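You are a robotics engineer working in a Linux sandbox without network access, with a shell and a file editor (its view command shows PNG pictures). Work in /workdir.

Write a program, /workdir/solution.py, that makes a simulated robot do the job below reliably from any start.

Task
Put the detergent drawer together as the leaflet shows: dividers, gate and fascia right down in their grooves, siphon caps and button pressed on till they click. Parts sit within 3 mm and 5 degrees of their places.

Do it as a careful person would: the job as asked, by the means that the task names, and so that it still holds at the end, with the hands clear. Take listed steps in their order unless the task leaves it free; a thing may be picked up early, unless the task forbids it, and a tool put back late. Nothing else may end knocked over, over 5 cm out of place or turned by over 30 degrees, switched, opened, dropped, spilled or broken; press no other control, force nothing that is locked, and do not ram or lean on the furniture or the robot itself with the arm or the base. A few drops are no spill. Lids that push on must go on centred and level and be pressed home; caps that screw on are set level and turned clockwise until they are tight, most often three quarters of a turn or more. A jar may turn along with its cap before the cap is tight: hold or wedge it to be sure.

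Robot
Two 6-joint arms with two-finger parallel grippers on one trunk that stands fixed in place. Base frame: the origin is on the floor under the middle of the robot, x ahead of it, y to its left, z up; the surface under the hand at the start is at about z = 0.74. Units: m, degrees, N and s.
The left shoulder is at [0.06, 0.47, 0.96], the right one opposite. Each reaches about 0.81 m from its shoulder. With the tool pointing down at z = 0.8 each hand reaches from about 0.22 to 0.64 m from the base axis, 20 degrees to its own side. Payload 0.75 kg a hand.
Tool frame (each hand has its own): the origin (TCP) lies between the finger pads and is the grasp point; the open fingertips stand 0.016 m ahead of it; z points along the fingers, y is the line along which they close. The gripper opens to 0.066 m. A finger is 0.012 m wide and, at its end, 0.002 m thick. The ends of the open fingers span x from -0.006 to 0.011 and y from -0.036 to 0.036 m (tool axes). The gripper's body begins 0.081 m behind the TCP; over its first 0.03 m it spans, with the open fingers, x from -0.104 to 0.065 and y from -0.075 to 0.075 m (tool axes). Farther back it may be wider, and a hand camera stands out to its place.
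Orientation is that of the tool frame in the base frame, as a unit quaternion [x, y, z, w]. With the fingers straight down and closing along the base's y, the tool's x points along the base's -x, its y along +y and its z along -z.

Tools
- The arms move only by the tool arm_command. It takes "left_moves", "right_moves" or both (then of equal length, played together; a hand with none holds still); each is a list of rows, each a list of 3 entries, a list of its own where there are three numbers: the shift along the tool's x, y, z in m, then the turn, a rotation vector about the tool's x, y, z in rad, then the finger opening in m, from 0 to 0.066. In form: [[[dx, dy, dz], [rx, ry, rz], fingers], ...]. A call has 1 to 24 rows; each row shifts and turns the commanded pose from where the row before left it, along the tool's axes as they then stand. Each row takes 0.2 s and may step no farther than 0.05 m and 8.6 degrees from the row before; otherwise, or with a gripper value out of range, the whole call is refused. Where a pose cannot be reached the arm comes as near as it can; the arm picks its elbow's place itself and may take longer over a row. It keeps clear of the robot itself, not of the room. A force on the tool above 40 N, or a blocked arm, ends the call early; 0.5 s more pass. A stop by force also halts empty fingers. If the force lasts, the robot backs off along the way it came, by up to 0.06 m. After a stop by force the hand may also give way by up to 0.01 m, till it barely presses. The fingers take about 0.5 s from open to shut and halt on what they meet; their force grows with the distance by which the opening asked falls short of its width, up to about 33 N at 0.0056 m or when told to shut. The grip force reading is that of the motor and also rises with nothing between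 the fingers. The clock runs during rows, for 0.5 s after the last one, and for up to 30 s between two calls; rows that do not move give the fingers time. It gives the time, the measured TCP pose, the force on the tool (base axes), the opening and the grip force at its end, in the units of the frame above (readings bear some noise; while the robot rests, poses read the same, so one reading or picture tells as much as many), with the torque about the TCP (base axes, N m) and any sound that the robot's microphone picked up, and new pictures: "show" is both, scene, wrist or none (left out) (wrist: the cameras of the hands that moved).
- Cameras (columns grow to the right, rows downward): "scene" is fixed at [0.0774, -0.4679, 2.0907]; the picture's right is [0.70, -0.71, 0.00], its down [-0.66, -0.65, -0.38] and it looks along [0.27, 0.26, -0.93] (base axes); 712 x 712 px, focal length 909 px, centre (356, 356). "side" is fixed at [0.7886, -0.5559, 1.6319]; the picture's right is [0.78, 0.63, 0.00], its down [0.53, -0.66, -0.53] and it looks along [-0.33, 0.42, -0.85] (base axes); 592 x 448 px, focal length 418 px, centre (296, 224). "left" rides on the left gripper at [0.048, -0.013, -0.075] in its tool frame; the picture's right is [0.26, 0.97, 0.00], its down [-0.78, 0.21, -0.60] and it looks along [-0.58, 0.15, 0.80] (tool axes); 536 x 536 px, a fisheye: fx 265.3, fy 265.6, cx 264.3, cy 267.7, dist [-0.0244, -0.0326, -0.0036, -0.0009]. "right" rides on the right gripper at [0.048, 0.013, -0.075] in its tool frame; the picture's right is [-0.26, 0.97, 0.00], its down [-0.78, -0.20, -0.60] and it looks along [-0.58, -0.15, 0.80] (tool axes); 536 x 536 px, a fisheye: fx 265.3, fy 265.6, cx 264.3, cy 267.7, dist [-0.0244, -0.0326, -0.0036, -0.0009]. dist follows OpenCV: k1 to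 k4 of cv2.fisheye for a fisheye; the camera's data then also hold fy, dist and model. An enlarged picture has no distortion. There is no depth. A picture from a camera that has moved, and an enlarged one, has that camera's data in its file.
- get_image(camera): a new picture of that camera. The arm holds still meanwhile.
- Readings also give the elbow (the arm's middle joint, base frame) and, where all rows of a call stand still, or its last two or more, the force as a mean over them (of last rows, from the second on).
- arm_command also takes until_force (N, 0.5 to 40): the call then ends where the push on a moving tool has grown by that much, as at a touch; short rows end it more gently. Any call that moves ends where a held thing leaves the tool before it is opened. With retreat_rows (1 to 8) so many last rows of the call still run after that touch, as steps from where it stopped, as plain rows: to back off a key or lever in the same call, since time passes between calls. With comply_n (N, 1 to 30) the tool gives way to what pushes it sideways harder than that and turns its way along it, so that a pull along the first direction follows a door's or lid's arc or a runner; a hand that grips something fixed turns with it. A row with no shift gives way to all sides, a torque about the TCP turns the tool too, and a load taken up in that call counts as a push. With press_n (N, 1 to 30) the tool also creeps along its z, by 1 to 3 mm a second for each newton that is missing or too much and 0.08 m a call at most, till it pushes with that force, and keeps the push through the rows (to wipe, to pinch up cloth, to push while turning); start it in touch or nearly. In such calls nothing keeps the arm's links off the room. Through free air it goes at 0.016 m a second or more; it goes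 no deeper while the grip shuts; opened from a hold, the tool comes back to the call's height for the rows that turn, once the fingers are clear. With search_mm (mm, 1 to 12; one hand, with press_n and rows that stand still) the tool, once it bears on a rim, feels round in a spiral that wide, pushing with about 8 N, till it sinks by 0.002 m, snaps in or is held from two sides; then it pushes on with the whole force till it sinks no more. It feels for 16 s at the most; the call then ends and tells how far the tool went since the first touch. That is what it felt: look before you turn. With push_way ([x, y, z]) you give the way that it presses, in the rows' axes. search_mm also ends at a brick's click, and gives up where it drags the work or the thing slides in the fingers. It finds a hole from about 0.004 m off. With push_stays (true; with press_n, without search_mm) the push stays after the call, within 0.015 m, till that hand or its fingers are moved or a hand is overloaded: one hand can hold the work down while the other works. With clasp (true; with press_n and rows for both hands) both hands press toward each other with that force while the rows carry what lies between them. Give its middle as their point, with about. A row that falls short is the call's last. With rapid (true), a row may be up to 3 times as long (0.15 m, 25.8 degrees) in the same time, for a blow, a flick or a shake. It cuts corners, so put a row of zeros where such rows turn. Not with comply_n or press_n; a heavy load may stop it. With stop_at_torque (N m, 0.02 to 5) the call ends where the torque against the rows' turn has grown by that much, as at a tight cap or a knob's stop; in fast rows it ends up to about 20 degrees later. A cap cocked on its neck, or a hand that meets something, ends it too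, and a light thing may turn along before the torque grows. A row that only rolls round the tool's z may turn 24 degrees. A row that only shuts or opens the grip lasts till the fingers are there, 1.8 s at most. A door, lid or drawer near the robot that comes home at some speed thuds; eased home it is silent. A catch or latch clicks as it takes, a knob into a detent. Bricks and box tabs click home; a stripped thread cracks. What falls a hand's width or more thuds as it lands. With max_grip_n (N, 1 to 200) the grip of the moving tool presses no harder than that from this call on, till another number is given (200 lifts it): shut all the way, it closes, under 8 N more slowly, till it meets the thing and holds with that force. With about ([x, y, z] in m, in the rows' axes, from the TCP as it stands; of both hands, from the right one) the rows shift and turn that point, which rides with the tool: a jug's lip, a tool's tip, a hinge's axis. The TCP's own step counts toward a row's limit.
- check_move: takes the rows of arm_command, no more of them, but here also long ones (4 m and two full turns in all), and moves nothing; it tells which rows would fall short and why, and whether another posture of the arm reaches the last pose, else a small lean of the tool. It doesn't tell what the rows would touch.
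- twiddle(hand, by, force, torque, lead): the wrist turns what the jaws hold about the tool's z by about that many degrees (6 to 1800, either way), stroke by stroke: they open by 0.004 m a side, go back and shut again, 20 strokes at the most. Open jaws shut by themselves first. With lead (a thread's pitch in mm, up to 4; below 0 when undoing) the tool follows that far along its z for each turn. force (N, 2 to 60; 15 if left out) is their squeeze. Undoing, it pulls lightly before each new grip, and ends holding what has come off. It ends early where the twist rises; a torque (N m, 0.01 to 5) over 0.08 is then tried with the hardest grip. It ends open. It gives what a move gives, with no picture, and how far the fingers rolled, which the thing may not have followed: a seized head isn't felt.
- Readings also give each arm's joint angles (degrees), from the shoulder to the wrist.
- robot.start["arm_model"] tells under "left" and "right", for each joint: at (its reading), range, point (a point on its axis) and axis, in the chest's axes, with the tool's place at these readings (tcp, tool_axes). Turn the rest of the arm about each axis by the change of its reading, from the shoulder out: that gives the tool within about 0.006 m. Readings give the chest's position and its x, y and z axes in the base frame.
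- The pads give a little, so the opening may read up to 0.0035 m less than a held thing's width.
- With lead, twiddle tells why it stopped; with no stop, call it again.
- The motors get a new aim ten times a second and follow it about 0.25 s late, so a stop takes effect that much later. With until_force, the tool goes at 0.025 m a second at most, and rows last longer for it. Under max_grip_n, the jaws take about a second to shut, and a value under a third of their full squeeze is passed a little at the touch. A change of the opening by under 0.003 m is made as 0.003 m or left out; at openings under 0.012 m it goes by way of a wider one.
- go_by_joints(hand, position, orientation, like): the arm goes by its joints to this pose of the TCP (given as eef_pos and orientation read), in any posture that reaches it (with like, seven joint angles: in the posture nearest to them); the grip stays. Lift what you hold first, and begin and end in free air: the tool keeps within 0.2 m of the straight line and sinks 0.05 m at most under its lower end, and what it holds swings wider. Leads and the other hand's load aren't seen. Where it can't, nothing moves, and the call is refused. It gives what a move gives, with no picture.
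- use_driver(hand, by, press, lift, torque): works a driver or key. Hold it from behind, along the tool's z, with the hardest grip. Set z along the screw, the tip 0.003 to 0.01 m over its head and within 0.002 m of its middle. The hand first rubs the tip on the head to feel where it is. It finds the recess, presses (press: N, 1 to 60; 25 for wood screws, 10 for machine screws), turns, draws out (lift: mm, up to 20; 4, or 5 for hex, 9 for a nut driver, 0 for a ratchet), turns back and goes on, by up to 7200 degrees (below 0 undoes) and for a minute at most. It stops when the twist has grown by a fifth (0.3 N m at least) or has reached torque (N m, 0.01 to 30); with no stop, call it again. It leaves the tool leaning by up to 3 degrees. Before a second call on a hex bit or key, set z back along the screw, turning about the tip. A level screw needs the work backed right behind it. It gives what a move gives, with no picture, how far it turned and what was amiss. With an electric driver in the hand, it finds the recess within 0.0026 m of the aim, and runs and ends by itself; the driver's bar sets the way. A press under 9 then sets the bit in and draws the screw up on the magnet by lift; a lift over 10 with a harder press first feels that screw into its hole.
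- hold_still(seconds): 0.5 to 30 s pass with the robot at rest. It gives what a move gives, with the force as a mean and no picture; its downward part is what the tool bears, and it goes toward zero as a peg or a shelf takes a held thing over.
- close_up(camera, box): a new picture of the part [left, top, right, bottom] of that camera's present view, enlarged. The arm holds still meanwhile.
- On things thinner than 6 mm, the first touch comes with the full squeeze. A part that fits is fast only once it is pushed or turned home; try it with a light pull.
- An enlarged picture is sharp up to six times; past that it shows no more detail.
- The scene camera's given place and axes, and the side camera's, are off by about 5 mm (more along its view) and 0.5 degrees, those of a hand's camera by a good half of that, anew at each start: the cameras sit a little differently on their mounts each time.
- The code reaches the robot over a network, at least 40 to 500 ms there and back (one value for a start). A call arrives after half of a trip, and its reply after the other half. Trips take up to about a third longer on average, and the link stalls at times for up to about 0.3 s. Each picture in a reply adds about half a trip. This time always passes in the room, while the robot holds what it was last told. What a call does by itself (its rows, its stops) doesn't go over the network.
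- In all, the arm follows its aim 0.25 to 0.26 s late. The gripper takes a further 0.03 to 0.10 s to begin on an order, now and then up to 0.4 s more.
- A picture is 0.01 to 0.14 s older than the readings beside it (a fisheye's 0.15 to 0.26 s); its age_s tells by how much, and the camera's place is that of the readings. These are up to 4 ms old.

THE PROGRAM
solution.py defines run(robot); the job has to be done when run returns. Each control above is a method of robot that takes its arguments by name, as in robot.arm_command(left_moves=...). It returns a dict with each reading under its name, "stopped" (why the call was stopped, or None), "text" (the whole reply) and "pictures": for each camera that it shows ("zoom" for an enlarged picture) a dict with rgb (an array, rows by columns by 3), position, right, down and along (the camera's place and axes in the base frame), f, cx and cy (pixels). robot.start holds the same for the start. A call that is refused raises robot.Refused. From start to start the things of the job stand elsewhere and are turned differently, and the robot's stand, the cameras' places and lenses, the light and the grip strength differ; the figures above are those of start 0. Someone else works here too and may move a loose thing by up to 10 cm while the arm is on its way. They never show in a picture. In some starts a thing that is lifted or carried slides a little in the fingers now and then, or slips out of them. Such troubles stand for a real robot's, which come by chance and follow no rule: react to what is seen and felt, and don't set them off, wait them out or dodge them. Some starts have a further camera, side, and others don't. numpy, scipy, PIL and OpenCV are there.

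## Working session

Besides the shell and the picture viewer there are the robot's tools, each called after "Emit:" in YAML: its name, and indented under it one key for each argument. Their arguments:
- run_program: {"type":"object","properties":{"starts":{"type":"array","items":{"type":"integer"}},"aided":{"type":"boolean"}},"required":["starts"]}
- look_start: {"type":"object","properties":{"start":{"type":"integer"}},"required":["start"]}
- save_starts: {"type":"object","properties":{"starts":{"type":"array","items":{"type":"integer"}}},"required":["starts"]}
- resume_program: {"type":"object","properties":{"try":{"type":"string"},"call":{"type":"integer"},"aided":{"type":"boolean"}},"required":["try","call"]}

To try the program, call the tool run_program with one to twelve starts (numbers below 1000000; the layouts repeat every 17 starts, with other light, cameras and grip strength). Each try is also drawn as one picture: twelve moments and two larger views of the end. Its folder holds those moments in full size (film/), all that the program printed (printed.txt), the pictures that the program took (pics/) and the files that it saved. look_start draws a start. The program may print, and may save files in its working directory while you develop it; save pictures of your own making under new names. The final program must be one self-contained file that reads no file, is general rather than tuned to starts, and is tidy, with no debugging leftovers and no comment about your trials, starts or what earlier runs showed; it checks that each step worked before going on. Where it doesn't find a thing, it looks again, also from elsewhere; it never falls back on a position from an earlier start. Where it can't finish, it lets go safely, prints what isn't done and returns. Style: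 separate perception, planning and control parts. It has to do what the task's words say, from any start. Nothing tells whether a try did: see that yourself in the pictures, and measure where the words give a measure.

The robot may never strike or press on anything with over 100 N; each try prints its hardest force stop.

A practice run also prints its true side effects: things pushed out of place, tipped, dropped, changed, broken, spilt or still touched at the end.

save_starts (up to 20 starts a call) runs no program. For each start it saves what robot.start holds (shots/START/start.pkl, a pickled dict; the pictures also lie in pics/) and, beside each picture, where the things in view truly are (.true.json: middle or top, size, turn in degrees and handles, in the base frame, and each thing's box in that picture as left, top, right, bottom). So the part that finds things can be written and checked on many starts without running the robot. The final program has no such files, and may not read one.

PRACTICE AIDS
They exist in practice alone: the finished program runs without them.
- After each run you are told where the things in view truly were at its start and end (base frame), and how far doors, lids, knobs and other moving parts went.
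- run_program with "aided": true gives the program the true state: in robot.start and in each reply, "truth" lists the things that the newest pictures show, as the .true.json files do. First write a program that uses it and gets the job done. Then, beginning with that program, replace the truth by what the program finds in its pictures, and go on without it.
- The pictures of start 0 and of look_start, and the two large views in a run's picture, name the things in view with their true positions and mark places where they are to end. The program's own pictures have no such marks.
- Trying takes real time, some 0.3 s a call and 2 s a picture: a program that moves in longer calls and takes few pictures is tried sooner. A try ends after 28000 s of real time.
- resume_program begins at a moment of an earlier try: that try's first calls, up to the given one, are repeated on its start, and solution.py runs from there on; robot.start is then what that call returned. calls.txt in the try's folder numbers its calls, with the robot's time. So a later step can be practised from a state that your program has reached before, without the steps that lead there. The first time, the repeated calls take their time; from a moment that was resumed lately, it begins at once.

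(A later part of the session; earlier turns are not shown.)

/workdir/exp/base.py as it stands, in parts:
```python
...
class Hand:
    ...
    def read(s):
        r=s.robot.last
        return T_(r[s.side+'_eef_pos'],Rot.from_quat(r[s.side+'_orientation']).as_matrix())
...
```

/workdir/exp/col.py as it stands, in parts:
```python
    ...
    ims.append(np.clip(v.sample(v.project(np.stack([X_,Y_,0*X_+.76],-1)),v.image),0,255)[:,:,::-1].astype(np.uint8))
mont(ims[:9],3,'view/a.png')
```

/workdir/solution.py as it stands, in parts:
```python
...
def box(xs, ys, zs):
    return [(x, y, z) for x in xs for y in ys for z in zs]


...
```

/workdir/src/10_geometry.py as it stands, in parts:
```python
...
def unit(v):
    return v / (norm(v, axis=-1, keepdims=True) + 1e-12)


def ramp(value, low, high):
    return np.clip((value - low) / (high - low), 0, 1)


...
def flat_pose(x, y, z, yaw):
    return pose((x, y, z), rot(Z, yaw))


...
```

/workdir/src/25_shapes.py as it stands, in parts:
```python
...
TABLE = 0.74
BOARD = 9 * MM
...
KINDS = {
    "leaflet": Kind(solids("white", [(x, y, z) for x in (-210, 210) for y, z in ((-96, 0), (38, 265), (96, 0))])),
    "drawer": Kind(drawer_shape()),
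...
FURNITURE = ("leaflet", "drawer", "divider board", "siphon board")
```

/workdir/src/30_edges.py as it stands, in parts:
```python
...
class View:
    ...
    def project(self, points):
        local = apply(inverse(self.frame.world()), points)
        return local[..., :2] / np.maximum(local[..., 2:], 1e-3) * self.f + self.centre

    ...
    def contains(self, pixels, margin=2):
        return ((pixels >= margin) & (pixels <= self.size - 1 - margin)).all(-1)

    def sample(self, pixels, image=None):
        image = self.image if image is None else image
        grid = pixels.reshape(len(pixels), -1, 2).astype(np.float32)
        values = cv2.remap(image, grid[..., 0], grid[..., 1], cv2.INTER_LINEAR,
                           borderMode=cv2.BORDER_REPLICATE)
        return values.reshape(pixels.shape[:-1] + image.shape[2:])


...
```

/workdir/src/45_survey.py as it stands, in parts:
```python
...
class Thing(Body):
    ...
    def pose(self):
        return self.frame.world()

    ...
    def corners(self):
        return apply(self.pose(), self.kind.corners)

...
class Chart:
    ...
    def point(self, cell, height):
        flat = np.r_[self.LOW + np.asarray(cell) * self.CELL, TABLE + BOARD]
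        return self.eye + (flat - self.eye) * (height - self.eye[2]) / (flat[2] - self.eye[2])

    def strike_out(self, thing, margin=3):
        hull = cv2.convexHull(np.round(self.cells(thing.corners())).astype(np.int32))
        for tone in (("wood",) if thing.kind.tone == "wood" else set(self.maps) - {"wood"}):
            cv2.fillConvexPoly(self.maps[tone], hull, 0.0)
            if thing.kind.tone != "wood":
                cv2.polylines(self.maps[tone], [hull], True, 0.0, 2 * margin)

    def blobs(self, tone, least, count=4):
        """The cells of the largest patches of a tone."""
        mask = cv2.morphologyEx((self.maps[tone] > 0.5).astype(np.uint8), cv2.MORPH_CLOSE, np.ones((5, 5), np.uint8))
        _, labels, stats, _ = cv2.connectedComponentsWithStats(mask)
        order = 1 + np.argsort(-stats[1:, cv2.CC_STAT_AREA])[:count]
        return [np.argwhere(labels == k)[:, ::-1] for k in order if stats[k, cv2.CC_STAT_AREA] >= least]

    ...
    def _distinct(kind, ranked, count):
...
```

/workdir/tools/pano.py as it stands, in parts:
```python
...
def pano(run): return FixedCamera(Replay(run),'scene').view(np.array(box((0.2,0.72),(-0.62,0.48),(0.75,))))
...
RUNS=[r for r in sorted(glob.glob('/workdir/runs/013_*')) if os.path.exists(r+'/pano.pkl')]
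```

```bash
cd /workdir && cat src/45_survey.py src/60_arm.py tools/dev.py tools/devlog.py tools/pano.py exp/surv.py exp/e10.py exp/base.py
```

```text
# ======================================================================================
# Perception: finding the things on the table
# ======================================================================================

class Thing(Body):
    """One of the things of the job, and where it is believed to be."""

    def __init__(self, name, T):
        self.name, self.kind = name, KINDS[name]
        super().__init__(self.kind.solids, Frame(T))
        self.seated = False

    def pose(self):
        return self.frame.world()

    def middle(self):
        return apply(self.pose(), self.kind.centre)

    def corners(self):
        return apply(self.pose(), self.kind.corners)

    def attach(self, parent, T):
        self.frame.parent, self.frame.T = parent, T.copy()

    def loosen(self, shift, tilt, lift, turn):
        """Lets fits move it about its middle: mm sideways, degrees of tilt, mm up, degrees round z."""
        self.frame.expect(np.ones(6))
        R = self.pose()[:3, :3]
        in_room = np.block([[R, R @ np.cross(np.eye(3), self.kind.centre).T], [np.zeros((3, 3)), R]])
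        sigma = np.array([shift, shift, lift, tilt, tilt, turn]) * MM_DEG
        self.frame.information = in_room.T @ np.diag(sigma ** -2.0) @ in_room


def ground(boards, points):
    """Height of the table, or of a board on it, under each point."""
    height = np.full(len(points), TABLE)
    for board in boards:
        local = apply(inverse(board.pose()), points)
        height[(np.abs(local[:, :2]) < board.solids[0].corners.max(0)[:2]).all(1)] = TABLE + BOARD
    return height


def come_to_rest(kind, T, boards):
    """T set down on the table and the boards; over a board's edge it tips."""
    weights = np.random.default_rng(0).dirichlet(np.full(len(kind.corners), 1.5 / len(kind.corners)), 600)
    skin = np.vstack([kind.corners, weights @ kind.corners])
    points, middle = apply(T, skin), apply(T, kind.centre)
    floor = ground(boards, points)
    if floor.min() < floor.max():
        sunk = np.c_[points[:, :2] - middle[:2], floor - points[:, 2]]
        planes = ConvexHull(sunk, qhull_options="QJ").equations
        planes = planes[planes[:, 2] > 0.8]
        if len(planes):
            normal = planes[np.argmin(-planes[:, 3] / planes[:, 2]), :3]
            T = turned(T, exp_rot(np.cross(Z, normal)), middle)
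            points = apply(T, skin)
    return shifted(T, Z * (ground(boards, points) - points[:, 2]).max())


class Chart:
    """A view laid flat on the table, with a map of where it shows each tone."""

    LOW, HIGH, CELL = np.array([0.1, -0.75]), np.array([0.95, 0.65]), 0.001

    def __init__(self, view):
        self.eye = view.frame.world()[:3, 3]
        x, y = np.meshgrid(*(np.arange(a, b, self.CELL) for a, b in zip(self.LOW, self.HIGH)))
        points = np.stack([x, y, np.full_like(x, TABLE + BOARD)], -1)
        pixels = view.project(points)
        self.seen = view.contains(pixels) & (apply(inverse(view.frame.world()), points)[..., 2] > 0.02)
        r, g, b = np.moveaxis(view.sample(pixels) + 6, -1, 0)
        warm = self.seen & (b < 0.8 * r) & (g < 0.95 * r) & (b > 0.4 * r)
        wood = np.median((b / r)[warm]) if warm.any() else 0.65
        blue, green = ramp(b / r, 1.2, 1.45), ramp(g / np.maximum(r, b), 1.06, 1.2)
        pale = ramp(b / r / wood, 1.1, 1.25) * (1 - blue) * (1 - green)
        table = self._table(warm & (pale < 0.5))
        light = np.log(g / np.median(g[table]))
        self.maps = {"blue": blue, "green": green, "orange": ramp(r / g, 1.4, 1.7) * ramp(r / b / 1.5 * wood, 1.2, 1.5),
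                     "white": pale * ramp(light, -0.6, 0.1), "grey": pale, "wood": np.clip(light, -1, 1.2) * 1.5,
                     "yellow": ramp(g / b * wood, 1.4, 1.7) * ramp(g / r, 0.7, 0.75)}
        for tone, values in self.maps.items():
            self.maps[tone] = (values * (table if tone != "wood" else self.seen)).astype(np.float32)

    def _table(self, wooden):
        wooden = cv2.morphologyEx(wooden.astype(np.uint8), cv2.MORPH_OPEN, np.ones((9, 9), np.uint8))
        outlines = cv2.findContours(wooden, cv2.RETR_EXTERNAL, cv2.CHAIN_APPROX_SIMPLE)[0]
        if not outlines:
            return self.seen
        table = np.zeros(wooden.shape, np.uint8)
        cv2.fillConvexPoly(table, cv2.convexHull(max(outlines, key=cv2.contourArea)), 1)
        return cv2.dilate(table, np.ones((13, 13), np.uint8)).astype(bool) & self.seen

    def cells(self, points):
        """Where points show on the chart, as column and row."""
        share = (TABLE + BOARD - self.eye[2]) / np.minimum(points[:, 2:] - self.eye[2], -0.02)
        return (self.eye[:2] + share * (points[:, :2] - self.eye[:2]) - self.LOW) / self.CELL

    def point(self, cell, height):
        flat = np.r_[self.LOW + np.asarray(cell) * self.CELL, TABLE + BOARD]
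        return self.eye + (flat - self.eye) * (height - self.eye[2]) / (flat[2] - self.eye[2])

    def strike_out(self, thing, margin=3):
        hull = cv2.convexHull(np.round(self.cells(thing.corners())).astype(np.int32))
        for tone in (("wood",) if thing.kind.tone == "wood" else set(self.maps) - {"wood"}):
            cv2.fillConvexPoly(self.maps[tone], hull, 0.0)
            if thing.kind.tone != "wood":
                cv2.polylines(self.maps[tone], [hull], True, 0.0, 2 * margin)

    def blobs(self, tone, least, count=4):
        """The cells of the largest patches of a tone."""
        mask = cv2.morphologyEx((self.maps[tone] > 0.5).astype(np.uint8), cv2.MORPH_CLOSE, np.ones((5, 5), np.uint8))
        _, labels, stats, _ = cv2.connectedComponentsWithStats(mask)
        order = 1 + np.argsort(-stats[1:, cv2.CC_STAT_AREA])[:count]
        return [np.argwhere(labels == k)[:, ::-1] for k in order if stats[k, cv2.CC_STAT_AREA] >= least]

    def guesses(self, kind, boards, count):
        """Resting poses whose outline best matches the map of the thing's tone."""
        step = 1 if kind.radius < 0.05 else 2 if kind.radius < 0.12 else 4
        values = cv2.resize(self.maps[kind.tone], None, fx=1 / step, fy=1 / step, interpolation=cv2.INTER_AREA)
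        half = int(1.5 * kind.radius / self.CELL / step) + 6
        values = cv2.copyMakeBorder(values, 2 * half, 2 * half, 2 * half, 2 * half, cv2.BORDER_CONSTANT)
        patches = ([np.argwhere(self.seen)[::97, ::-1]] if kind.tone == "wood"
                   else self.blobs(kind.tone, 1500 * kind.radius))
        found = []
        for cells in patches:
            low, high = cells.min(0) // step, cells.max(0) // step + 1
            window = values[low[1] + half:high[1] + 3 * half, low[0] + half:high[0] + 3 * half]
            spot = self.point(cells.mean(0), TABLE + BOARD)
            floor = ground(boards, spot[None])[0]
            for rest in kind.rests:
                span = 360 / (kind.turns if rest[2, 2] > 0.5 else 1)
                for yaw in np.arange(0, span, 10 if step == 1 else 4):
                    T = kind.resting(rot(Z, yaw) @ rest, *spot[:2], floor)
                    middle = apply(T, kind.centre)
                    template = self._template(kind, T, self.cells(middle[None])[0], step, half)
                    _, best, _, at = cv2.minMaxLoc(cv2.matchTemplate(window, template, cv2.TM_CCORR))
                    there = self.point((low + at) * step + (step - 1) / 2, middle[2])
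                    found.append((best, shifted(T, there - middle)))
        return self._distinct(kind, sorted(found, key=lambda guess: -guess[0]), count)

    def _template(self, kind, T, centre, step, half):
        inside = np.zeros((2 * half + 1,) * 2, np.uint8)
        for solid in kind.solids:
            cells = (self.cells(apply(T, solid.corners)) - centre) / step + half
            cv2.fillConvexPoly(inside, cv2.convexHull(np.round(cells * 8).astype(np.int32)), 1, shift=3)
        rim = np.ones((7, 7), np.uint8)
        outside = cv2.dilate(inside, rim) - inside
        inside = inside - cv2.erode(inside, rim) * (kind.tone == "wood")
        return (inside / max(inside.sum(), 1) - outside / max(outside.sum(), 1)).astype(np.float32)

    @staticmethod
    def _distinct(kind, ranked, count):
        kept = []
        for quality, T in ranked:
            if len(kept) == count or quality < max(0.12, 0.6 * ranked[0][0]):
                break
            if all(gap(T, other)[1] > 25 or gap(T, other)[0] > 0.6 * kind.radius for other in kept):
                kept.append(T)
        return kept


def best_fit(views, thing, guesses, others, reach=0.006):
    """Tries the thing at each guess and leaves it at the best; tells that one's score."""
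    best = (-np.inf, 0.0, thing.frame.T)
    for T in guesses:
        thing.frame.T = T
        if thing.name in FURNITURE:
            thing.loosen(15, 0.05, 0.05, 5)
        else:
            thing.loosen(8, 3, 1, 8)
        outcome = fit(views, [thing], [thing.frame], others, reach)
        if outcome.merit(thing) > best[0]:
            best = (outcome.merit(thing), outcome.score(thing), thing.frame.T)
    thing.frame.T = best[2]
    return best[1]


def find(name, view, chart, known):
    """The thing of that name which the view shows beside the known ones, or None."""
    kind, boards = KINDS[name], [t for t in known if t.kind.tone == "wood"]
    guesses = chart.guesses(kind, boards, 6 if kind.tone == "wood" else 4)
    if name in FURNITURE:
        guesses = [shifted(T, Z * (TABLE - T[2, 3])) for T in guesses]
    else:
        guesses = [come_to_rest(kind, T, boards) for T in guesses]
    if name == "short divider":
        guesses += [board.pose() @ flat_pose(x * MM, y * MM, BOARD, 90) for board in boards
                    if board.name == "divider board" for x, y in RAILS]
    guesses = [T for T in guesses if all(norm(apply(T, kind.centre) - t.middle()) > 0.3 * kind.radius
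                                         for t in known if t.kind.tone != "wood" or kind.tone == "wood")]
    if not guesses:
        return None
    thing = Thing(name, guesses[0])
    best_fit([view], thing, guesses, known, 0.012 if name in FURNITURE else 0.005)
    T, middle = thing.pose(), thing.middle()
    turns = (0, 90, 180, 270) if kind.tone == "wood" else (0, 180)
    twins = [turned(T, rot(Z, turn), middle) for turn in turns]
    if name not in FURNITURE:
        twins = [T] + [come_to_rest(kind, turned(twin, level(twin), middle), boards) for twin in twins]
    score = best_fit([view], thing, twins, known, 0.012 if kind.tone == "wood" else 0.004)
    note("find", name, round(score, 2))  #DEV
    return thing if score > 0.3 else None


def level(T):
    """The smallest turn that makes one of T's axes upright."""
    axis = T[:3, np.argmax(np.abs(T[2, :3]))]
    across = np.cross(axis * np.sign(axis[2]), Z)
    return exp_rot(unit(across) * np.arcsin(min(norm(across), 1.0)))
# ======================================================================================
# Control: one arm
# ======================================================================================

class Friction:
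    """Learns by how much each joint sags from its command and trails it when it moves."""

    def __init__(self):
        self.sag = np.radians([0.0, 0.35, 0.0, 0.1, 0.25, 0.0])
        self.drag = np.radians([0.1, 0.8, 0.6, 0.25, 0.3, 0.25])
        self.covariance = np.tile(np.diag(np.radians([0.3, 0.15]) ** 2), (6, 1, 1))

    def doubt(self, degrees):
        self.covariance[:, 0, 0] += np.radians(degrees) ** 2
        self.covariance[:, 1, 1] += np.radians(degrees / 4) ** 2

    def command(self, q, way):
        return q - self.sag + way * self.drag

    def learn(self, command, q, way):
        for j in np.flatnonzero(np.abs(way) > 0.99):
            row, P = np.array([1.0, -way[j]]), self.covariance[j]
            gain = P @ row / (row @ P @ row + np.radians(0.07) ** 2)
            step = gain * (q[j] - command[j] - self.sag[j] + way[j] * self.drag[j])
            self.sag[j] += step[0]
            self.drag[j] = np.clip(self.drag[j] + step[1], 0, np.radians(1.8))
            self.covariance[j] = P - np.outer(gain, row @ P)


class Arm:
    """Moves one tool to true poses, through its calibration and against its friction."""

    def __init__(self, robot, side):
        self.robot, self.side = robot, side
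        start = robot.start
        self.kinematics = Kinematics(start["arm_model"][side], np.array(start["chest position"]))
        self.q = self.kinematics.solve(self._read_pose(start))
        self.calibration = Calibration(self.kinematics, self.q)
        self.friction = Friction()
        self.command = self.kinematics.forward(self.q)
        self.opening = self.width = start[side + "_width"]
        self.force, self.reply = np.zeros(3), start

    def _read_pose(self, reply):
        R = Rotation.from_quat(reply[self.side + "_orientation"]).as_matrix()
        return pose(reply[self.side + "_eef_pos"], R)

    def note(self, reading):
        self.q = self.kinematics.solve(reading)
        self.calibration.move_to(self.q)

    def tool(self):
        return self.calibration.true_pose(self.q)

    def _send(self, commands, **options):
        """Plays joint commands as rows; tells whether they ran to their end."""
        rows, ends = [], []
        for q in commands:
            start, goal = ends[-1] if ends else self.command, self.kinematics.forward(q)
            distance, angle = gap(start, goal)
            count = int(max(distance / 0.048, angle / 8.3)) + 1
            for k in range(count):
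                end = between(start, goal, (k + 1) / count)
                step = difference(ends[-1] if ends else self.command, end)
                rows.append([step[:3].tolist(), step[3:].tolist(), self.opening])
                ends.append(end)
        for first in range(0, len(rows), 24):
            self.reply = self.robot.arm_command(**{self.side + "_moves": rows[first:first + 24]}, **options)
            self.command = ends[min(first + 24, len(rows)) - 1]
            self.width = self.reply[self.side + "_width"]
            self.force = np.array(self.reply[self.side + "_wrist_force"])
            self.note(self._read_pose(self.reply))
            if self.reply["stopped"]:
                self.command = self.kinematics.forward(self.friction.command(self.q, 0))
                self.friction.doubt(0.7)
                return False
        return True

    def follow(self, path, free=True, **options):
        """Goes through joint postures, one a row, and then takes the strain off the joints."""
        start, path = self.q, np.array(path)
        steps = np.diff(np.vstack([start, path]), axis=0) * len(path)
        ways = np.clip(steps / np.radians(0.06), -1, 1)
        commands = [self.friction.command(start, 0.7 * ways[0])]
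        commands += [self.friction.command(q, way) for q, way in zip(path, ways)]
        strained = commands[-1]
        done = self._send(commands + [strained] * 2 + [self.friction.command(path[-1], 0)], **options)
        self.friction.doubt(0.03 + 0.004 * np.degrees(norm(self.q - start)))
        if done and free:
            self.friction.learn(strained, self.q, ways[-1])
        return done

    def line(self, goal, speed=0.06, free=True, **options):
        """Takes the tool along a straight line, at about this speed."""
        start = self.tool()
        distance, angle = gap(start, goal)
        count = int(max(distance, np.radians(angle) * 0.25) / (0.2 * speed)) + 1
        path = [self.calibration.joints_for(between(start, goal, (k + 1) / count)) for k in range(count)]
        return self.follow(path, free, **options)
import glob, json, os, sys, pickle
import numpy as np, cv2
np.set_printoptions(precision=3,suppress=True,linewidth=170)
def load_src(upto='99'):
    g={'__name__':'sol'}
    for f in sorted(glob.glob('/workdir/src/*.py')):
        if os.path.basename(f)[:2]<=upto: exec(compile(open(f).read(),f,'exec'),g)
    g.pop('__name__');return g
def pic(path):
    d=json.load(open(path[:-4]+'.json'));d['rgb']=cv2.imread(path)[:,:,::-1].copy();d['path']=path
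    return d
def campose(p):
    T=np.eye(4);R=np.c_[p['right'],p['down'],p['along']];u,_,v=np.linalg.svd(R);T[:3,:3]=u@v;T[:3,3]=p['position'];return T
def draw(view,groups,scale=1,crop=None):
    im=cv2.resize(view.rgb[:,:,::-1],None,fx=scale,fy=scale,interpolation=cv2.INTER_CUBIC)
    for g in groups:
        if g.view is not view: continue
        T=g.body.frame.world();px=view.project(g.points@T[:3,:3].T+T[:3,3]);s=g.support(1.2*g.pitch)
        for p,q in zip(px,s):
            c=(0,200,0) if q>0.4 else (0,0,255)
            cv2.circle(im,tuple(int(v) for v in ((p+0.5)*scale-0.5)*16),int(16*max(1,scale*0.6)),c,-1,cv2.LINE_AA,4)
    return im
def readlog(run):
    out=[];f=open(run+'/log.pkl','rb')
    while True:
        try: out.append(pickle.load(f))
        except EOFError: return out
sys.path.insert(0,'/workdir/tools')
from mont import mont
import pickle as _pickle, time as _time
np.set_printoptions(precision=2,suppress=True,linewidth=170)
U=np.repeat([MM,np.radians(1)],3)
class Log:
    def __init__(s,robot):
        s.r=robot;s.start=robot.start;s.Refused=robot.Refused;s.f=open('log.pkl','wb');s.n=0
        s.dump('start',{},robot.start)
    def dump(s,name,kw,r):
        d=dict(r);d['pictures']={k:{a:b for a,b in v.items() if a!='rgb'} for k,v in r.get('pictures',{}).items()}
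        _pickle.dump((name,kw,d,_time.time()),s.f);s.f.flush()
    def __getattr__(s,name):
        def f(**kw):
            r=getattr(s.r,name)(**kw);s.n+=1;s.dump(name,kw,r)
            return r
        return f
from dev import *
globals().update(load_src('59'))
U=np.repeat([MM,np.radians(1)],3)
class Replay:
    def __init__(s,run):
        s.fs=[f for f in sorted(glob.glob(run+'/pics/*.png')) if '000_' not in f];s.start={'pictures':{'scene':pic(run+'/pics/000_scene.png')}}
    def get_image(s,camera): return {'pictures':{camera:pic(s.fs.pop(0))}}
    def close_up(s,camera,box): return {'pictures':{'zoom':pic(s.fs.pop(0))}}
def pano(run): return FixedCamera(Replay(run),'scene').view(np.array(box((0.2,0.72),(-0.62,0.48),(0.75,))))
NAMES={'detergent drawer':'drawer','liquid gate':'gate','softener cover':'cover','drawer fascia':'fascia','siphon cap':'cap','release button':'button','drawer leaflet':'leaflet'}
def truth(s):
    out={}
    for cam in ('scene','side','left','right'):
        f=f'/workdir/shots/{s%17}/pics/000_{cam}.true.json'
        if os.path.exists(f):
            for t in json.load(open(f))['things']:
                if 'centre' in t: out[(NAMES.get(t['name'],t['name']),tuple(t['centre']))]=dict(t,kind=NAMES.get(t['name'],t['name']))
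    out=list(out.values())
    for k,(x,y,a) in {2:(.505,-.428,-93),7:(.498,-.307,-86),6:(.467,-.315,-100),4:(.418,-.33,-86),10:(.473,-.258,-102),14:(.544,-.437,-94),9:(.425,-.306,-78),8:(.392,-.293,-88)}.items():
        if k==s%17 and not any(t['kind']=='siphon board' for t in out): out.append(dict(kind='siphon board',centre=[x,y,.751],yaw=a,tilt=0))
    return out
RUNS=[r for r in sorted(glob.glob('/workdir/runs/013_*')) if os.path.exists(r+'/pano.pkl')]
import sys,time;sys.path.insert(0,'tools')
from pano import *
import pano as PP
ORDER=['leaflet','drawer','siphon board','divider board','cover','gate','cap','cap','button','fascia','long divider','short divider','short divider']
ims=[]
for r in RUNS:
    s=int(r.split('start')[1])
    if sys.argv[1:] and str(s) not in sys.argv[1:]: continue
    t0=time.time();v=pano(r);c=Chart(v);known=[];tr=truth(s);o=[];sc=[]
    find.__globals__['note']=lambda *a: sc.append(a[2])
    for n in ORDER:
        sc.clear();t=find(n,v,c,known)
        if t is None: o.append(f'{n[:4]}:NONE{sc}');continue
        known.append(t);c.strike_out(t)
        m=[x for x in tr if x['kind']==n]
        if not m: o.append(f'{n[:4]}:?{sc[0]}');continue
        x=min(m,key=lambda x:norm(x['centre']-t.middle()));d=norm((x['centre']-t.middle())[:2])/MM
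        a=wrap(heading(t.pose()[:3,0])-x['yaw']);bad=d>22 or (n in('drawer','long divider','siphon board','divider board','leaflet') and abs(a)>5)
        o.append(f'{n[:4]}:{sc[0]:.2f}'+(f'[BAD {d:.0f} {a:.0f}]' if bad else ''))
    print(s,'%.0fs'%(time.time()-t0),' '.join(o),flush=True)
    pickle.dump([(t.name,t.pose()) for t in known],open(r+'/found.pkl','wb'))
    g=lay_out([v],known,[],6,0.002);im=np.clip(draw(v,g),0,255).astype(np.uint8);cv2.imwrite(f'view/s{s}.png',im)
DOWN=np.diag([-1.,1,-1])
def run(robot):
    robot=Log(robot)
    for side,s in (('left',1),('right',-1)):
        A=Arm(robot,side);K=A.kinematics
        T=pose(K.shoulder+rot(Z,s*65)@[0.27,0,0.12],rot(Z,s*65)@DOWN);q=K.solve(T)
        n=int(gap(A.command,T)[0]/0.03)+5
        A._send([A.q+(q-A.q)*(k+1)/n for k in range(n)])
    C=FixedCamera(robot,'scene')
    v=C.view(np.array(box((0.2,0.72),(-0.62,0.48),(0.75,))))
    cv2.imwrite('pano.png',v.rgb[:,:,::-1].astype(np.uint8));_pickle.dump((v.f,v.centre+0.5,C.frame.T),open('pano.pkl','wb'))
import numpy as np, cv2, pickle, time
from scipy.spatial.transform import Rotation as Rot
np.set_printoptions(precision=4,suppress=True,linewidth=160)
def T_(p=(0,0,0),R=np.eye(3)):
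    T=np.eye(4);T[:3,:3]=R;T[:3,3]=p;return T
def inv(T):
    return T_(-T[:3,:3].T@T[:3,3],T[:3,:3].T)
def rv(v): return Rot.from_rotvec(v).as_matrix()
def Rz(a): return rv([0,0,np.radians(a)])
def Ry(a): return rv([0,np.radians(a),0])
def Rx(a): return rv([np.radians(a),0,0])
def logR(R): return Rot.from_matrix(R).as_rotvec()
DOWN=np.diag([-1.,1,-1])
class Log:
    def __init__(s,robot):
        s.r=robot;s.start=robot.start;s.Refused=robot.Refused;s.f=open('log.pkl','wb');s.n=0;s.last=robot.start
        s.dump('start',{},robot.start)
    def dump(s,name,kw,r):
        d=dict(r);d['pictures']={k:{a:b for a,b in v.items() if a!='rgb'} for k,v in r.get('pictures',{}).items()}
        pickle.dump((name,kw,d,time.time()),s.f);s.f.flush()
    def __getattr__(s,name):
        def f(**kw):
            r=getattr(s.r,name)(**kw);s.dump(name,kw,r)
            if 'left_eef_pos' in r: s.last=r
            return r
        return f
class Hand:
    def __init__(s,robot,side):
        s.robot=robot;s.side=side;s.cmd=s.read();s.w=robot.start[side+'_width']
    def read(s):
        r=s.robot.last
        return T_(r[s.side+'_eef_pos'],Rot.from_quat(r[s.side+'_orientation']).as_matrix())
    def rows(s,T,step=0.04,ang=8,n=1):
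        d=T[:3,3]-s.cmd[:3,3];w=logR(s.cmd[:3,:3].T@T[:3,:3])
        n=int(max(n,np.ceil(np.linalg.norm(d)/step),np.ceil(np.degrees(np.linalg.norm(w))/ang)))
        out=[];R=s.cmd[:3,:3]
        for i in range(n):
            out.append([list(map(float,R.T@d/n)),list(map(float,w/n)),s.w]);R=R@rv(w/n)
        return out
    def go(s,T,w=None,n=1,step=0.04,hold=0,**kw):
        if w is not None: s.w=w
        rows=s.rows(T,n=n,step=step)+[[[0,0,0],[0,0,0],s.w]]*hold
        for i in range(0,len(rows),24):
            r=s.robot.arm_command(**{s.side+'_moves':rows[i:i+24]},**kw)
        s.cmd=T.copy()
        return r
    def err(s,T=None):
        T=s.cmd if T is None else T
        M=s.read()
        return np.r_[(M[:3,3]-T[:3,3])*1000,np.degrees(logR(M[:3,:3]@T[:3,:3].T))].round(2)
def campose(p): return T_(p['position'],np.c_[p['right'],p['down'],p['along']])
def fish(cam,xy):
    xy=np.atleast_2d(xy);r=np.linalg.norm(xy,axis=1,keepdims=True)+1e-12;t=np.arctan(r);k=cam['dist']
    td=t*(1+k[0]*t**2+k[1]*t**4+k[2]*t**6+k[3]*t**8)
    return xy/r*td*[cam['f'],cam['fy']]+[cam['cx'],cam['cy']]
def zoom_at(robot,H,P,rad):
    cam=robot.start['pictures'][H.side];s=robot.start
    X=inv(T_(s[H.side+'_eef_pos'],Rot.from_quat(s[H.side+'_orientation']).as_matrix()))@campose(cam)
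    C=H.read()@X;q=(inv(C)@np.r_[P,1])[:3]
    c=fish(cam,q[:2]/q[2])[0];h=max(45,265*rad/np.linalg.norm(q))
    box=[int(np.clip(v,0,536)) for v in (c[0]-h,c[1]-h,c[0]+h,c[1]+h)]
    return robot.close_up(camera=H.side,box=box)
def view(robot,H,P,yaw,tilt,dist,rad,ang=18):
    R=Rz(yaw)@Ry(-tilt)@DOWN
    sy=0.013 if H.side=='right' else -0.013
    d=np.array([-np.sin(np.radians(ang)),0,np.cos(np.radians(ang))])
    p=np.array(P)-R@(np.array([0.048,sy,-0.075])+d*dist)
    H.go(T_(p,R),hold=4)
    r=zoom_at(robot,H,P,rad)
    return r
```

View /workdir/start0/pics/000_scene.png

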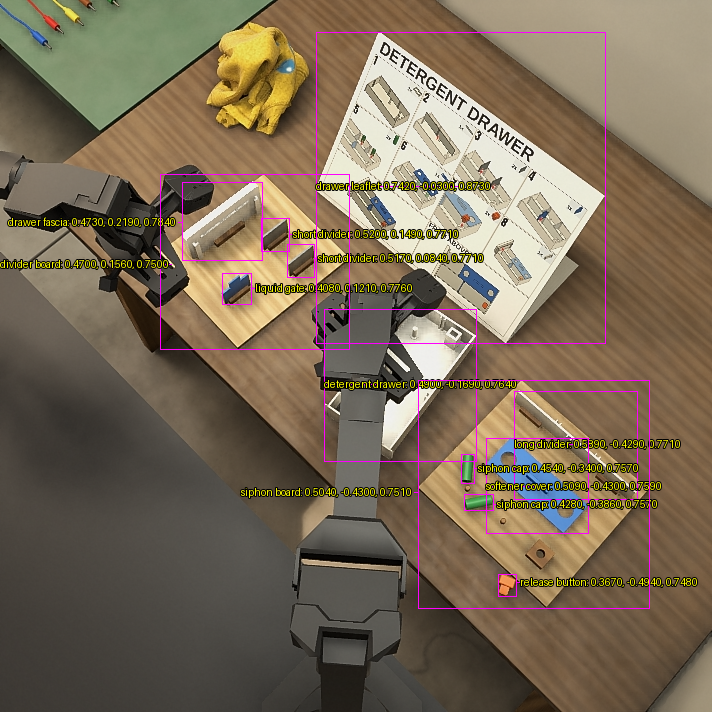

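```bash
cd /workdir && cat shots/0/pics/000_scene.true.json | head -c 2500; echo; cat > exp/charts.py <<'E'
import sys,time;sys.path.insert(0,'tools')
from pano import *
ims=[]
for r in RUNS:
    v=pano(r)
    x,y=np.meshgrid(np.arange(.15,.95,.002),np.arange(-.7,.6,.002))
    px=v.project(np.stack([x,y,x*0+.749],-1));im=v.sample(px)*v.contains(px)[...,None]
    im=np.clip(im,0,255).astype(np.uint8)[::-1,:,::-1].copy()
    cv2.putText(im,r.split('start')[1],(5,20),0,.7,(0,0,255),2);ims.append(im)
ims.append(ims[0]*0)
cv2.imwrite('view/a.png',np.vstack([np.hstack(ims[:6]),np.hstack(ims[6:])])[:,:])
E
rm -f view/a.png; python3 exp/charts.py
```

```text
{"time_s": 0.0, "things": [{"name": "detergent drawer", "centre": [0.49, -0.169, 0.764], "size": [0.23, 0.126, 0.048], "yaw": 8.0, "tilt": 0, "foot_top_z": [0.74, 0.788], "box": [324, 309, 476, 461]}, {"name": "long divider", "centre": [0.589, -0.429, 0.771], "size": [0.223, 0.011, 0.044], "yaw": -89.0, "tilt": 0, "foot_top_z": [0.749, 0.793], "box": [514, 391, 637, 499]}, {"name": "short divider", "centre": [0.52, 0.149, 0.771], "size": [0.003, 0.053, 0.044], "yaw": -93.0, "tilt": 0, "foot_top_z": [0.749, 0.793], "box": [261, 218, 289, 251]}, {"name": "short divider", "centre": [0.517, 0.084, 0.771], "size": [0.003, 0.053, 0.044], "yaw": -93.0, "tilt": 0, "foot_top_z": [0.749, 0.793], "box": [287, 244, 314, 277]}, {"name": "liquid gate", "centre": [0.408, 0.121, 0.776], "size": [0.003, 0.053, 0.054], "yaw": -93.0, "tilt": 0, "foot_top_z": [0.749, 0.803], "box": [222, 273, 251, 304]}, {"name": "softener cover", "centre": [0.509, -0.43, 0.759], "size": [0.15, 0.058, 0.021], "yaw": -89.0, "tilt": 0, "foot_top_z": [0.749, 0.77], "box": [486, 438, 588, 533]}, {"name": "drawer fascia", "centre": [0.473, 0.219, 0.784], "size": [0.019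, 0.15, 0.07], "yaw": -93.0, "tilt": 0, "foot_top_z": [0.749, 0.819], "box": [182, 182, 262, 260]}, {"name": "siphon cap", "centre": [0.454, -0.34, 0.757], "size": [0.016, 0.016, 0.04], "yaw": 35.0, "tilt": 90, "foot_top_z": [0.749, 0.765], "box": [461, 454, 474, 483]}, {"name": "siphon cap", "centre": [0.428, -0.386, 0.757], "size": [0.016, 0.016, 0.04], "yaw": -33.0, "tilt": 90, "foot_top_z": [0.749, 0.765], "box": [464, 494, 493, 510]}, {"name": "release button", "centre": [0.367, -0.494, 0.748], "size": [0.016, 0.022, 0.026], "yaw": -157.0, "tilt": 90, "foot_top_z": [0.74, 0.756], "box": [498, 574, 516, 596]}, {"name": "divider board", "centre": [0.47, 0.156, 0.75], "size": [0.22, 0.24, 0.02], "yaw": -93.0, "tilt": 0, "foot_top_z": [0.74, 0.76], "box": [160, 174, 349, 349]}, {"name": "siphon board", "centre": [0.504, -0.43, 0.751], "size": [0.25, 0.24, 0.022], "yaw": -89.0, "tilt": 0, "foot_top_z": [0.74, 0.762], "box": [418, 380, 649, 608]}, {"name": "drawer leaflet", "centre": [0.742, -0.03, 0.873], "size": [0.42, 0.193, 0.265], "yaw": -88.0, "tilt": 0, "foot_top_z": [0.74, 1.005], "box": [316, 32, 605, 343]}]}
```

View /workdir/view/a.png

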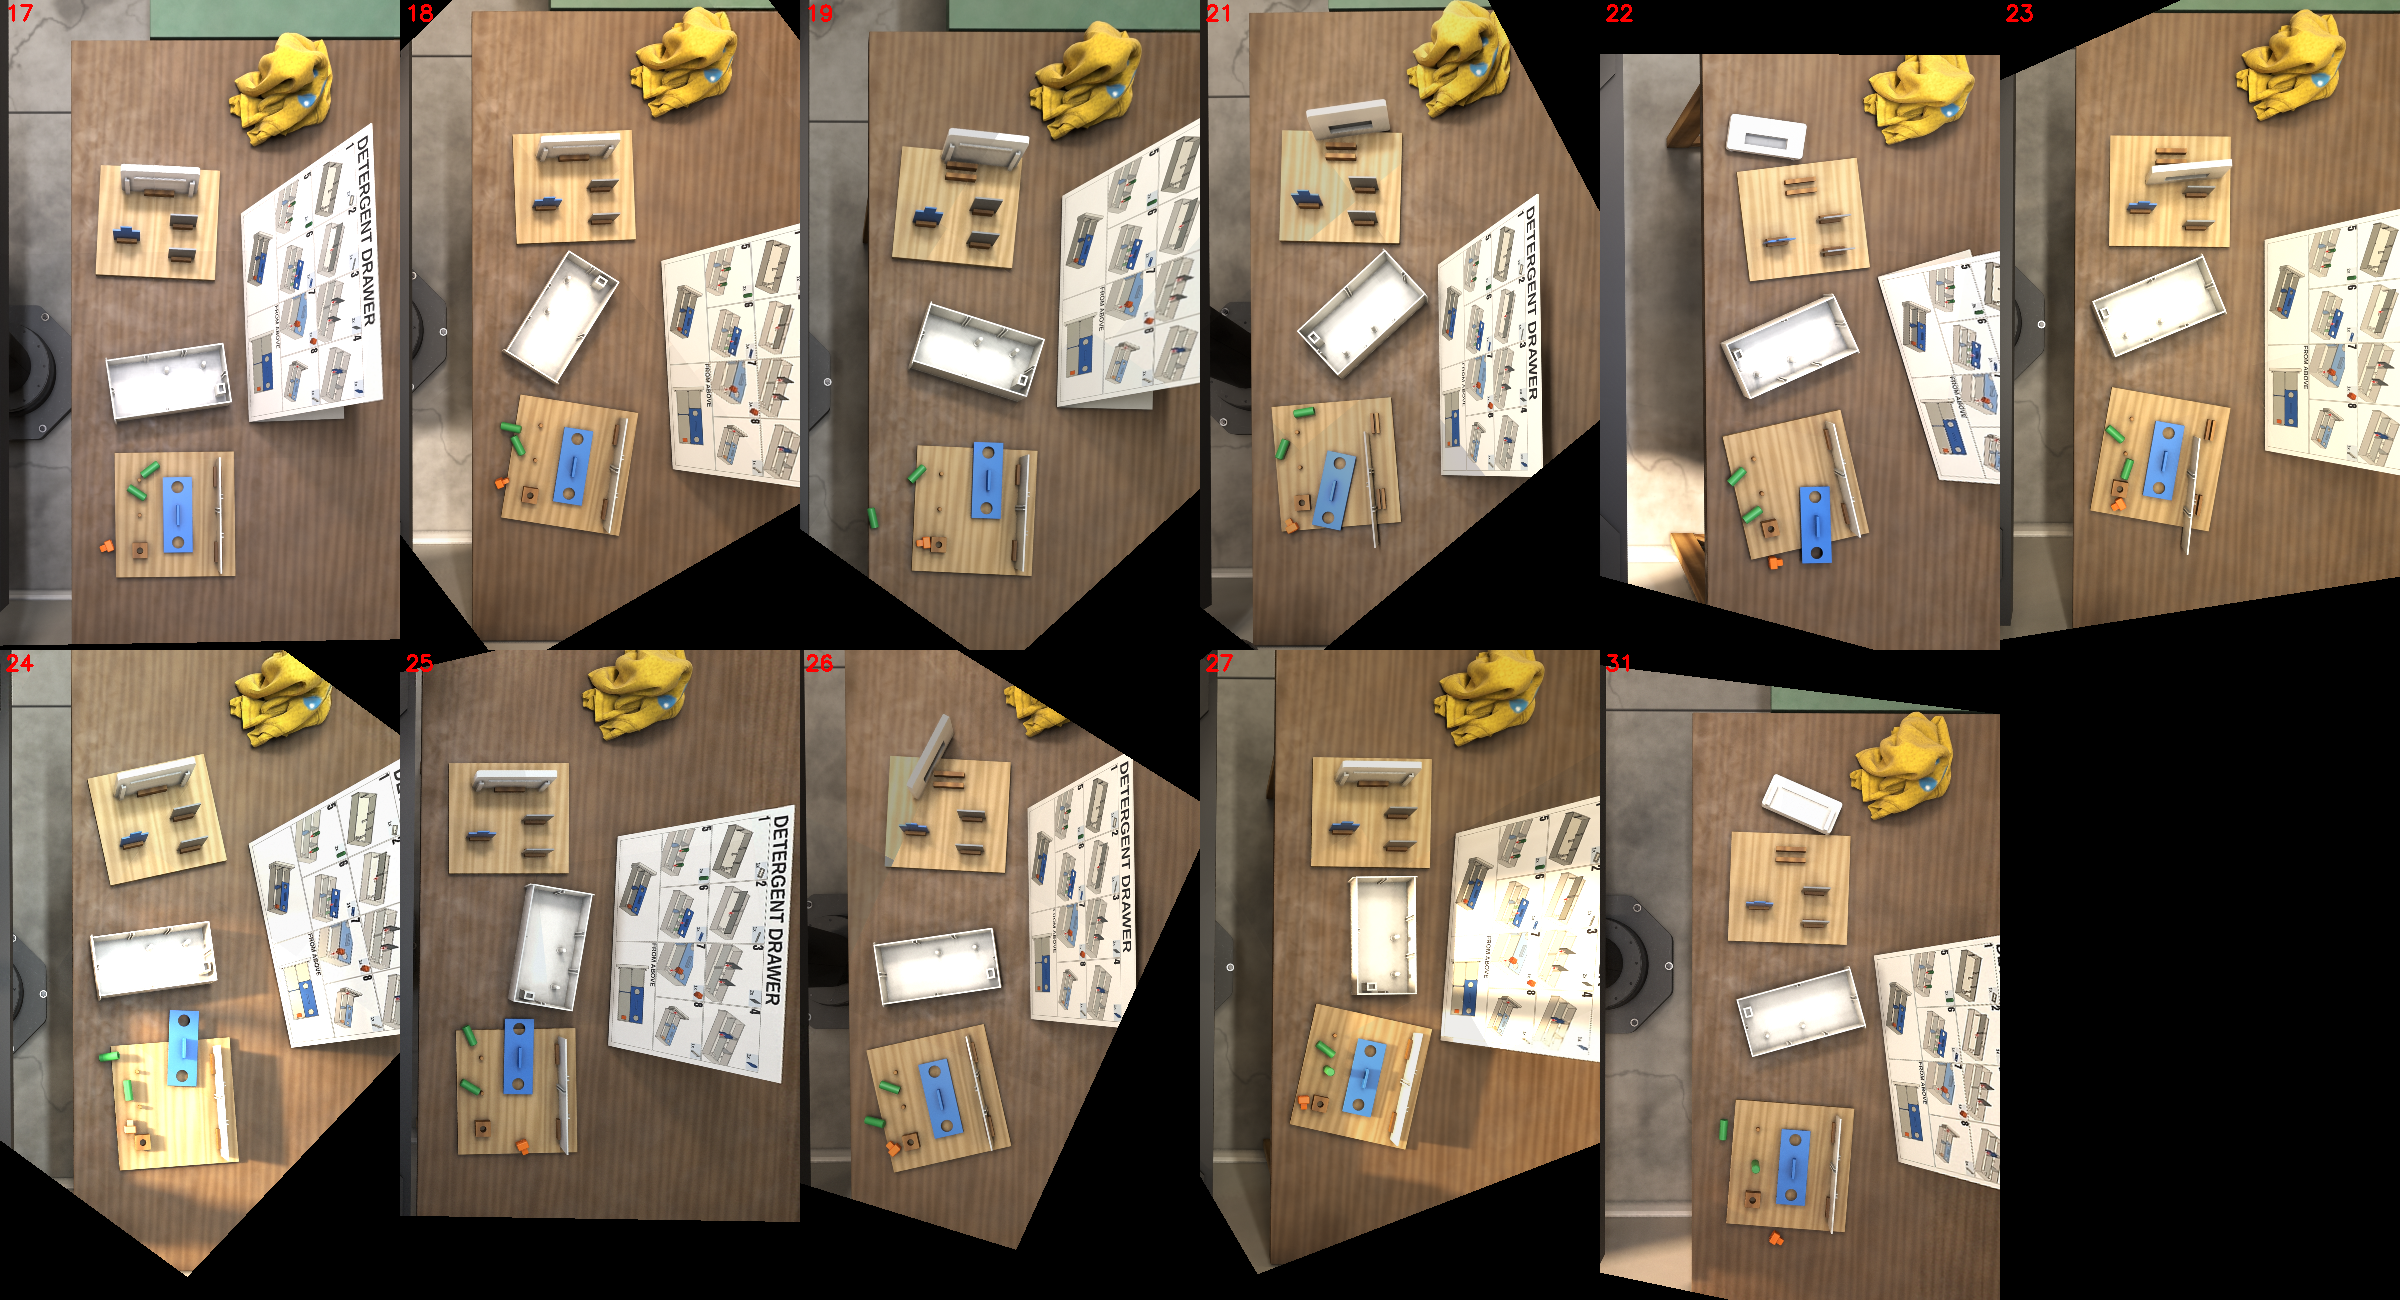

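```bash
cd /workdir && python3 - <<'E'
import re
p='src/25_shapes.py';s=open(p).read()
s=s.replace('''[(x, y, z) for x in (-210, 210) for y, z in ((-96, 0), (38, 265), (96, 0))]''','''box((-210, 210), (-96, -95), (0,)) + box((-210, 210), (38, 39), (265,))''')
open(p,'w').write(s)
p='src/45_survey.py';s=open(p).read()
s=s.replace('''        self.maps = {"blue": blue, "green": green, "orange": ramp(r / g, 1.4, 1.7) * ramp(r / b / 1.5 * wood, 1.2, 1.5),
                     "white": pale * ramp(light, -0.6, 0.1), "grey": pale, "wood": np.clip(light, -1, 1.2) * 1.5,
                     "yellow": ramp(g / b * wood, 1.4, 1.7) * ramp(g / r, 0.7, 0.75)}
        for tone, values in self.maps.items():
            self.maps[tone] = (values * (table if tone != "wood" else self.seen)).astype(np.float32)
''','''        self.light = light.astype(np.float32)
        maps = {"blue": blue, "green": green, "orange": ramp(r / g, 1.35, 1.65) * ramp(r / b * wood, 1.7, 2.1),
                "white": pale * ramp(light, -0.6, 0.1), "grey": pale * (1 - ramp(light, 0.5, 0.8)),
                "yellow": ramp(g / b * wood, 1.4, 1.7) * ramp(g / r, 0.7, 0.75)}
        self.maps = {tone: (values * table).astype(np.float32) for tone, values in maps.items()}
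''')
s=s.replace('''        for tone in (("wood",) if thing.kind.tone == "wood" else set(self.maps) - {"wood"}):
            cv2.fillConvexPoly(self.maps[tone], hull, 0.0)
            if thing.kind.tone != "wood":
                cv2.polylines(self.maps[tone], [hull], True, 0.0, 2 * margin)
''','''        for values in self.maps.values():
            cv2.fillConvexPoly(values, hull, 0.0)
            cv2.polylines(values, [hull], True, 0.0, 2 * margin)
''')
s=s.replace('''        patches = ([np.argwhere(self.seen)[::97, ::-1]] if kind.tone == "wood"
                   else self.blobs(kind.tone, 1500 * kind.radius))
        found = []
        for cells in patches:
''','''        found = []
        for cells in self.blobs(kind.tone, 1500 * kind.radius):
''')
s=s.replace('''        inside = inside - cv2.erode(inside, rim) * (kind.tone == "wood")
''','')
s=s.replace('''    def guesses(self, kind, boards, count):''','''    def board_guesses(self, kind, count):
        """Flat poses at which the board's outline runs along a step up in brightness."""
        step = 3
        light = cv2.resize(self.light, None, fx=1 / step, fy=1 / step, interpolation=cv2.INTER_AREA)
        side = int(norm(light.shape))
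        a, b = np.round(kind.corners.max(0)[:2] / self.CELL / step).astype(int)
        found = []
        for yaw in np.arange(0, 180, 1.5):
            warp = cv2.getRotationMatrix2D((light.shape[1] / 2, light.shape[0] / 2), yaw, 1)
            warp[:, 2] += (side - np.array(light.shape[::-1])) / 2
            upright = cv2.warpAffine(light, warp, (side, side))
            quality = 0
            for axis, half, length in ((1, a, (1, 2 * b)), (0, b, (2 * a, 1))):
                rise = np.roll(upright, -1, axis) - np.roll(upright, 1, axis)
                for sense in (1, -1):
                    quality = quality + np.roll(cv2.blur(np.clip(sense * rise / 0.25, -0.3, 1), length), sense * half, axis)
            for _ in range(2):
                _, best, _, at = cv2.minMaxLoc(quality)
                cv2.circle(quality, at, int(a), 0.0, -1)
                cell = cv2.invertAffineTransform(warp) @ np.r_[at, 1] * step + (step - 1) / 2
                found.append((best / 4, flat_pose(*self.point(cell, TABLE + BOARD)[:2], TABLE, yaw)))
        return self._distinct(kind, sorted(found, key=lambda guess: -guess[0]), count)

    def leaflet_guesses(self):
        """Poses that put the leaflet's foot on a side of the largest white patch."""
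        found = []
        for cells in self.blobs("white", 20000, 1):
            hull = cv2.approxPolyDP(cv2.convexHull(cells.astype(np.int32)), 6, True)[:, 0]
            hull = np.array([self.point(cell, TABLE) for cell in hull])
            for a, b in zip(hull, np.roll(hull, -1, 0)):
                inward = unit(np.cross(Z, b - a))
                inward *= np.sign(inward @ (hull.mean(0) - a))
                if norm(b - a) > 0.15 and inward[0] > 0.5:
                    for foot in (a + 0.21 * unit(b - a), b - 0.21 * unit(b - a)):
                        found.append(pose(foot + 0.096 * inward, np.c_[np.cross(inward, Z), inward, Z]))
        return found

    def guesses(self, kind, boards, count):''')
s=s.replace('''    guesses = chart.guesses(kind, boards, 6 if kind.tone == "wood" else 4)
    if name in FURNITURE:''','''    if name == "leaflet":
        guesses = chart.leaflet_guesses()
    elif kind.tone == "wood":
        guesses = chart.board_guesses(kind, 3)
    else:
        guesses = chart.guesses(kind, boards, 4)
    if name in FURNITURE:''')
s=s.replace('''    turns = (0, 90, 180, 270) if kind.tone == "wood" else (0, 180)
''','''    turns = (0, 90, 180, 270) if kind.tone == "wood" else (0,) if name == "leaflet" else (0, 180)
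''')
open(p,'w').write(s)
p='exp/surv.py';s=open(p).read()
s=s.replace("['leaflet','drawer',","['drawer','leaflet',").replace("known.append(t);c.strike_out(t)","known.append(t)\n        if t.kind.tone!='wood': c.strike_out(t)").replace("bad=d>22","bad=d>(45 if n=='leaflet' else 28)")
open(p,'w').write(s)
E
(python3 exp/surv.py 17 18 19 21 22 & python3 exp/surv.py 23 24 25 26 27 31; wait) 2>&1 | sort
```

```text
17 8s draw:0.74 leaf:0.35 siph:0.57 divi:0.49 cove:0.62 gate:0.50 cap:0.78 cap:0.75 butt:0.59 fasc:0.74 long:0.45[BAD 454 2] shor:0.46 shor:0.42
18 10s draw:0.70 leaf:?0.3 siph:0.52 divi:0.48 cove:0.72 gate:0.51 cap:0.71 cap:0.63 butt:0.62 fasc:0.62 long:0.78 shor:0.34 shor:0.33
19 10s draw:0.66 leaf:?0.33 siph:0.65 divi:0.45 cove:0.56 gate:0.60 cap:0.75 cap:0.67 butt:0.42 fasc:0.32[BAD 40 -177] long:0.71 shor:0.61 shor:0.48
21 10s draw:0.71 leaf:NONE[np.float64(0.28)] siph:0.66 divi:0.62 cove:0.59 gate:NONE[np.float64(0.3)] cap:0.73 cap:0.73 butt:NONE[np.float64(0.15)] fasc:0.69 long:NONE[np.float64(0.21)] shor:0.36 shor:0.36
22 10s draw:0.59 leaf:NONE[np.float64(0.21)] siph:0.54 divi:0.63 cove:0.69 gate:0.35[BAD 528 8] cap:0.76 cap:0.66 butt:0.62 fasc:0.84 long:0.78 shor:0.53 shor:0.50
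23 7s draw:0.67 leaf:NONE[np.float64(0.29)] siph:0.64 divi:0.60 cove:0.71 gate:0.38[BAD 505 179] cap:0.82 cap:0.72 butt:0.61 fasc:0.52 long:0.64 shor:NONE[np.float64(0.06)] shor:NONE[np.float64(0.06)]
24 9s draw:0.64 leaf:?0.45 siph:0.43 divi:0.44 cove:0.71 gate:0.53 cap:0.66 cap:0.52 butt:NONE[] fasc:0.62 long:0.61 shor:0.49 shor:0.48
25 9s draw:0.80 leaf:0.41 siph:0.39[BAD 541 178] divi:NONE[np.float64(0.24)] cove:0.77 gate:0.44 cap:0.72 cap:0.67 butt:0.54 fasc:0.61 long:0.70 shor:0.44[BAD 700 178] shor:0.44[BAD 357 -179]
26 9s draw:0.57 leaf:0.38 siph:0.65 divi:0.40 cove:0.62 gate:0.31 cap:0.78 cap:0.66 butt:0.51 fasc:NONE[np.float64(0.1)] long:NONE[np.float64(0.29)] shor:0.34 shor:0.33
27 9s draw:0.41 leaf:0.50 siph:0.36 divi:0.42 cove:0.67 gate:0.53 cap:0.63 cap:0.59 butt:0.56 fasc:0.61 long:0.56 shor:0.36[BAD 336 -1] shor:0.31
31 9s draw:0.56 leaf:?0.42 siph:0.39 divi:0.38 cove:0.71 gate:0.43 cap:0.71 cap:0.62 butt:0.72 fasc:0.85 long:0.78 shor:0.50 shor:0.49
```

```bash
cd /workdir && rm -f view/a.png; python3 - <<'E'
import cv2,numpy as np
a=cv2.imread('view/s17.png');b=cv2.imread('view/s25.png')
print(a.shape,b.shape)
f=lambda a:cv2.resize(a,(1000,1000*a.shape[0]//a.shape[1]),interpolation=cv2.INTER_AREA)
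cv2.imwrite('view/a.png',np.hstack([f(a),f(b)]))
E
```

```text
(2136, 2136, 3) (2136, 2136, 3)
```

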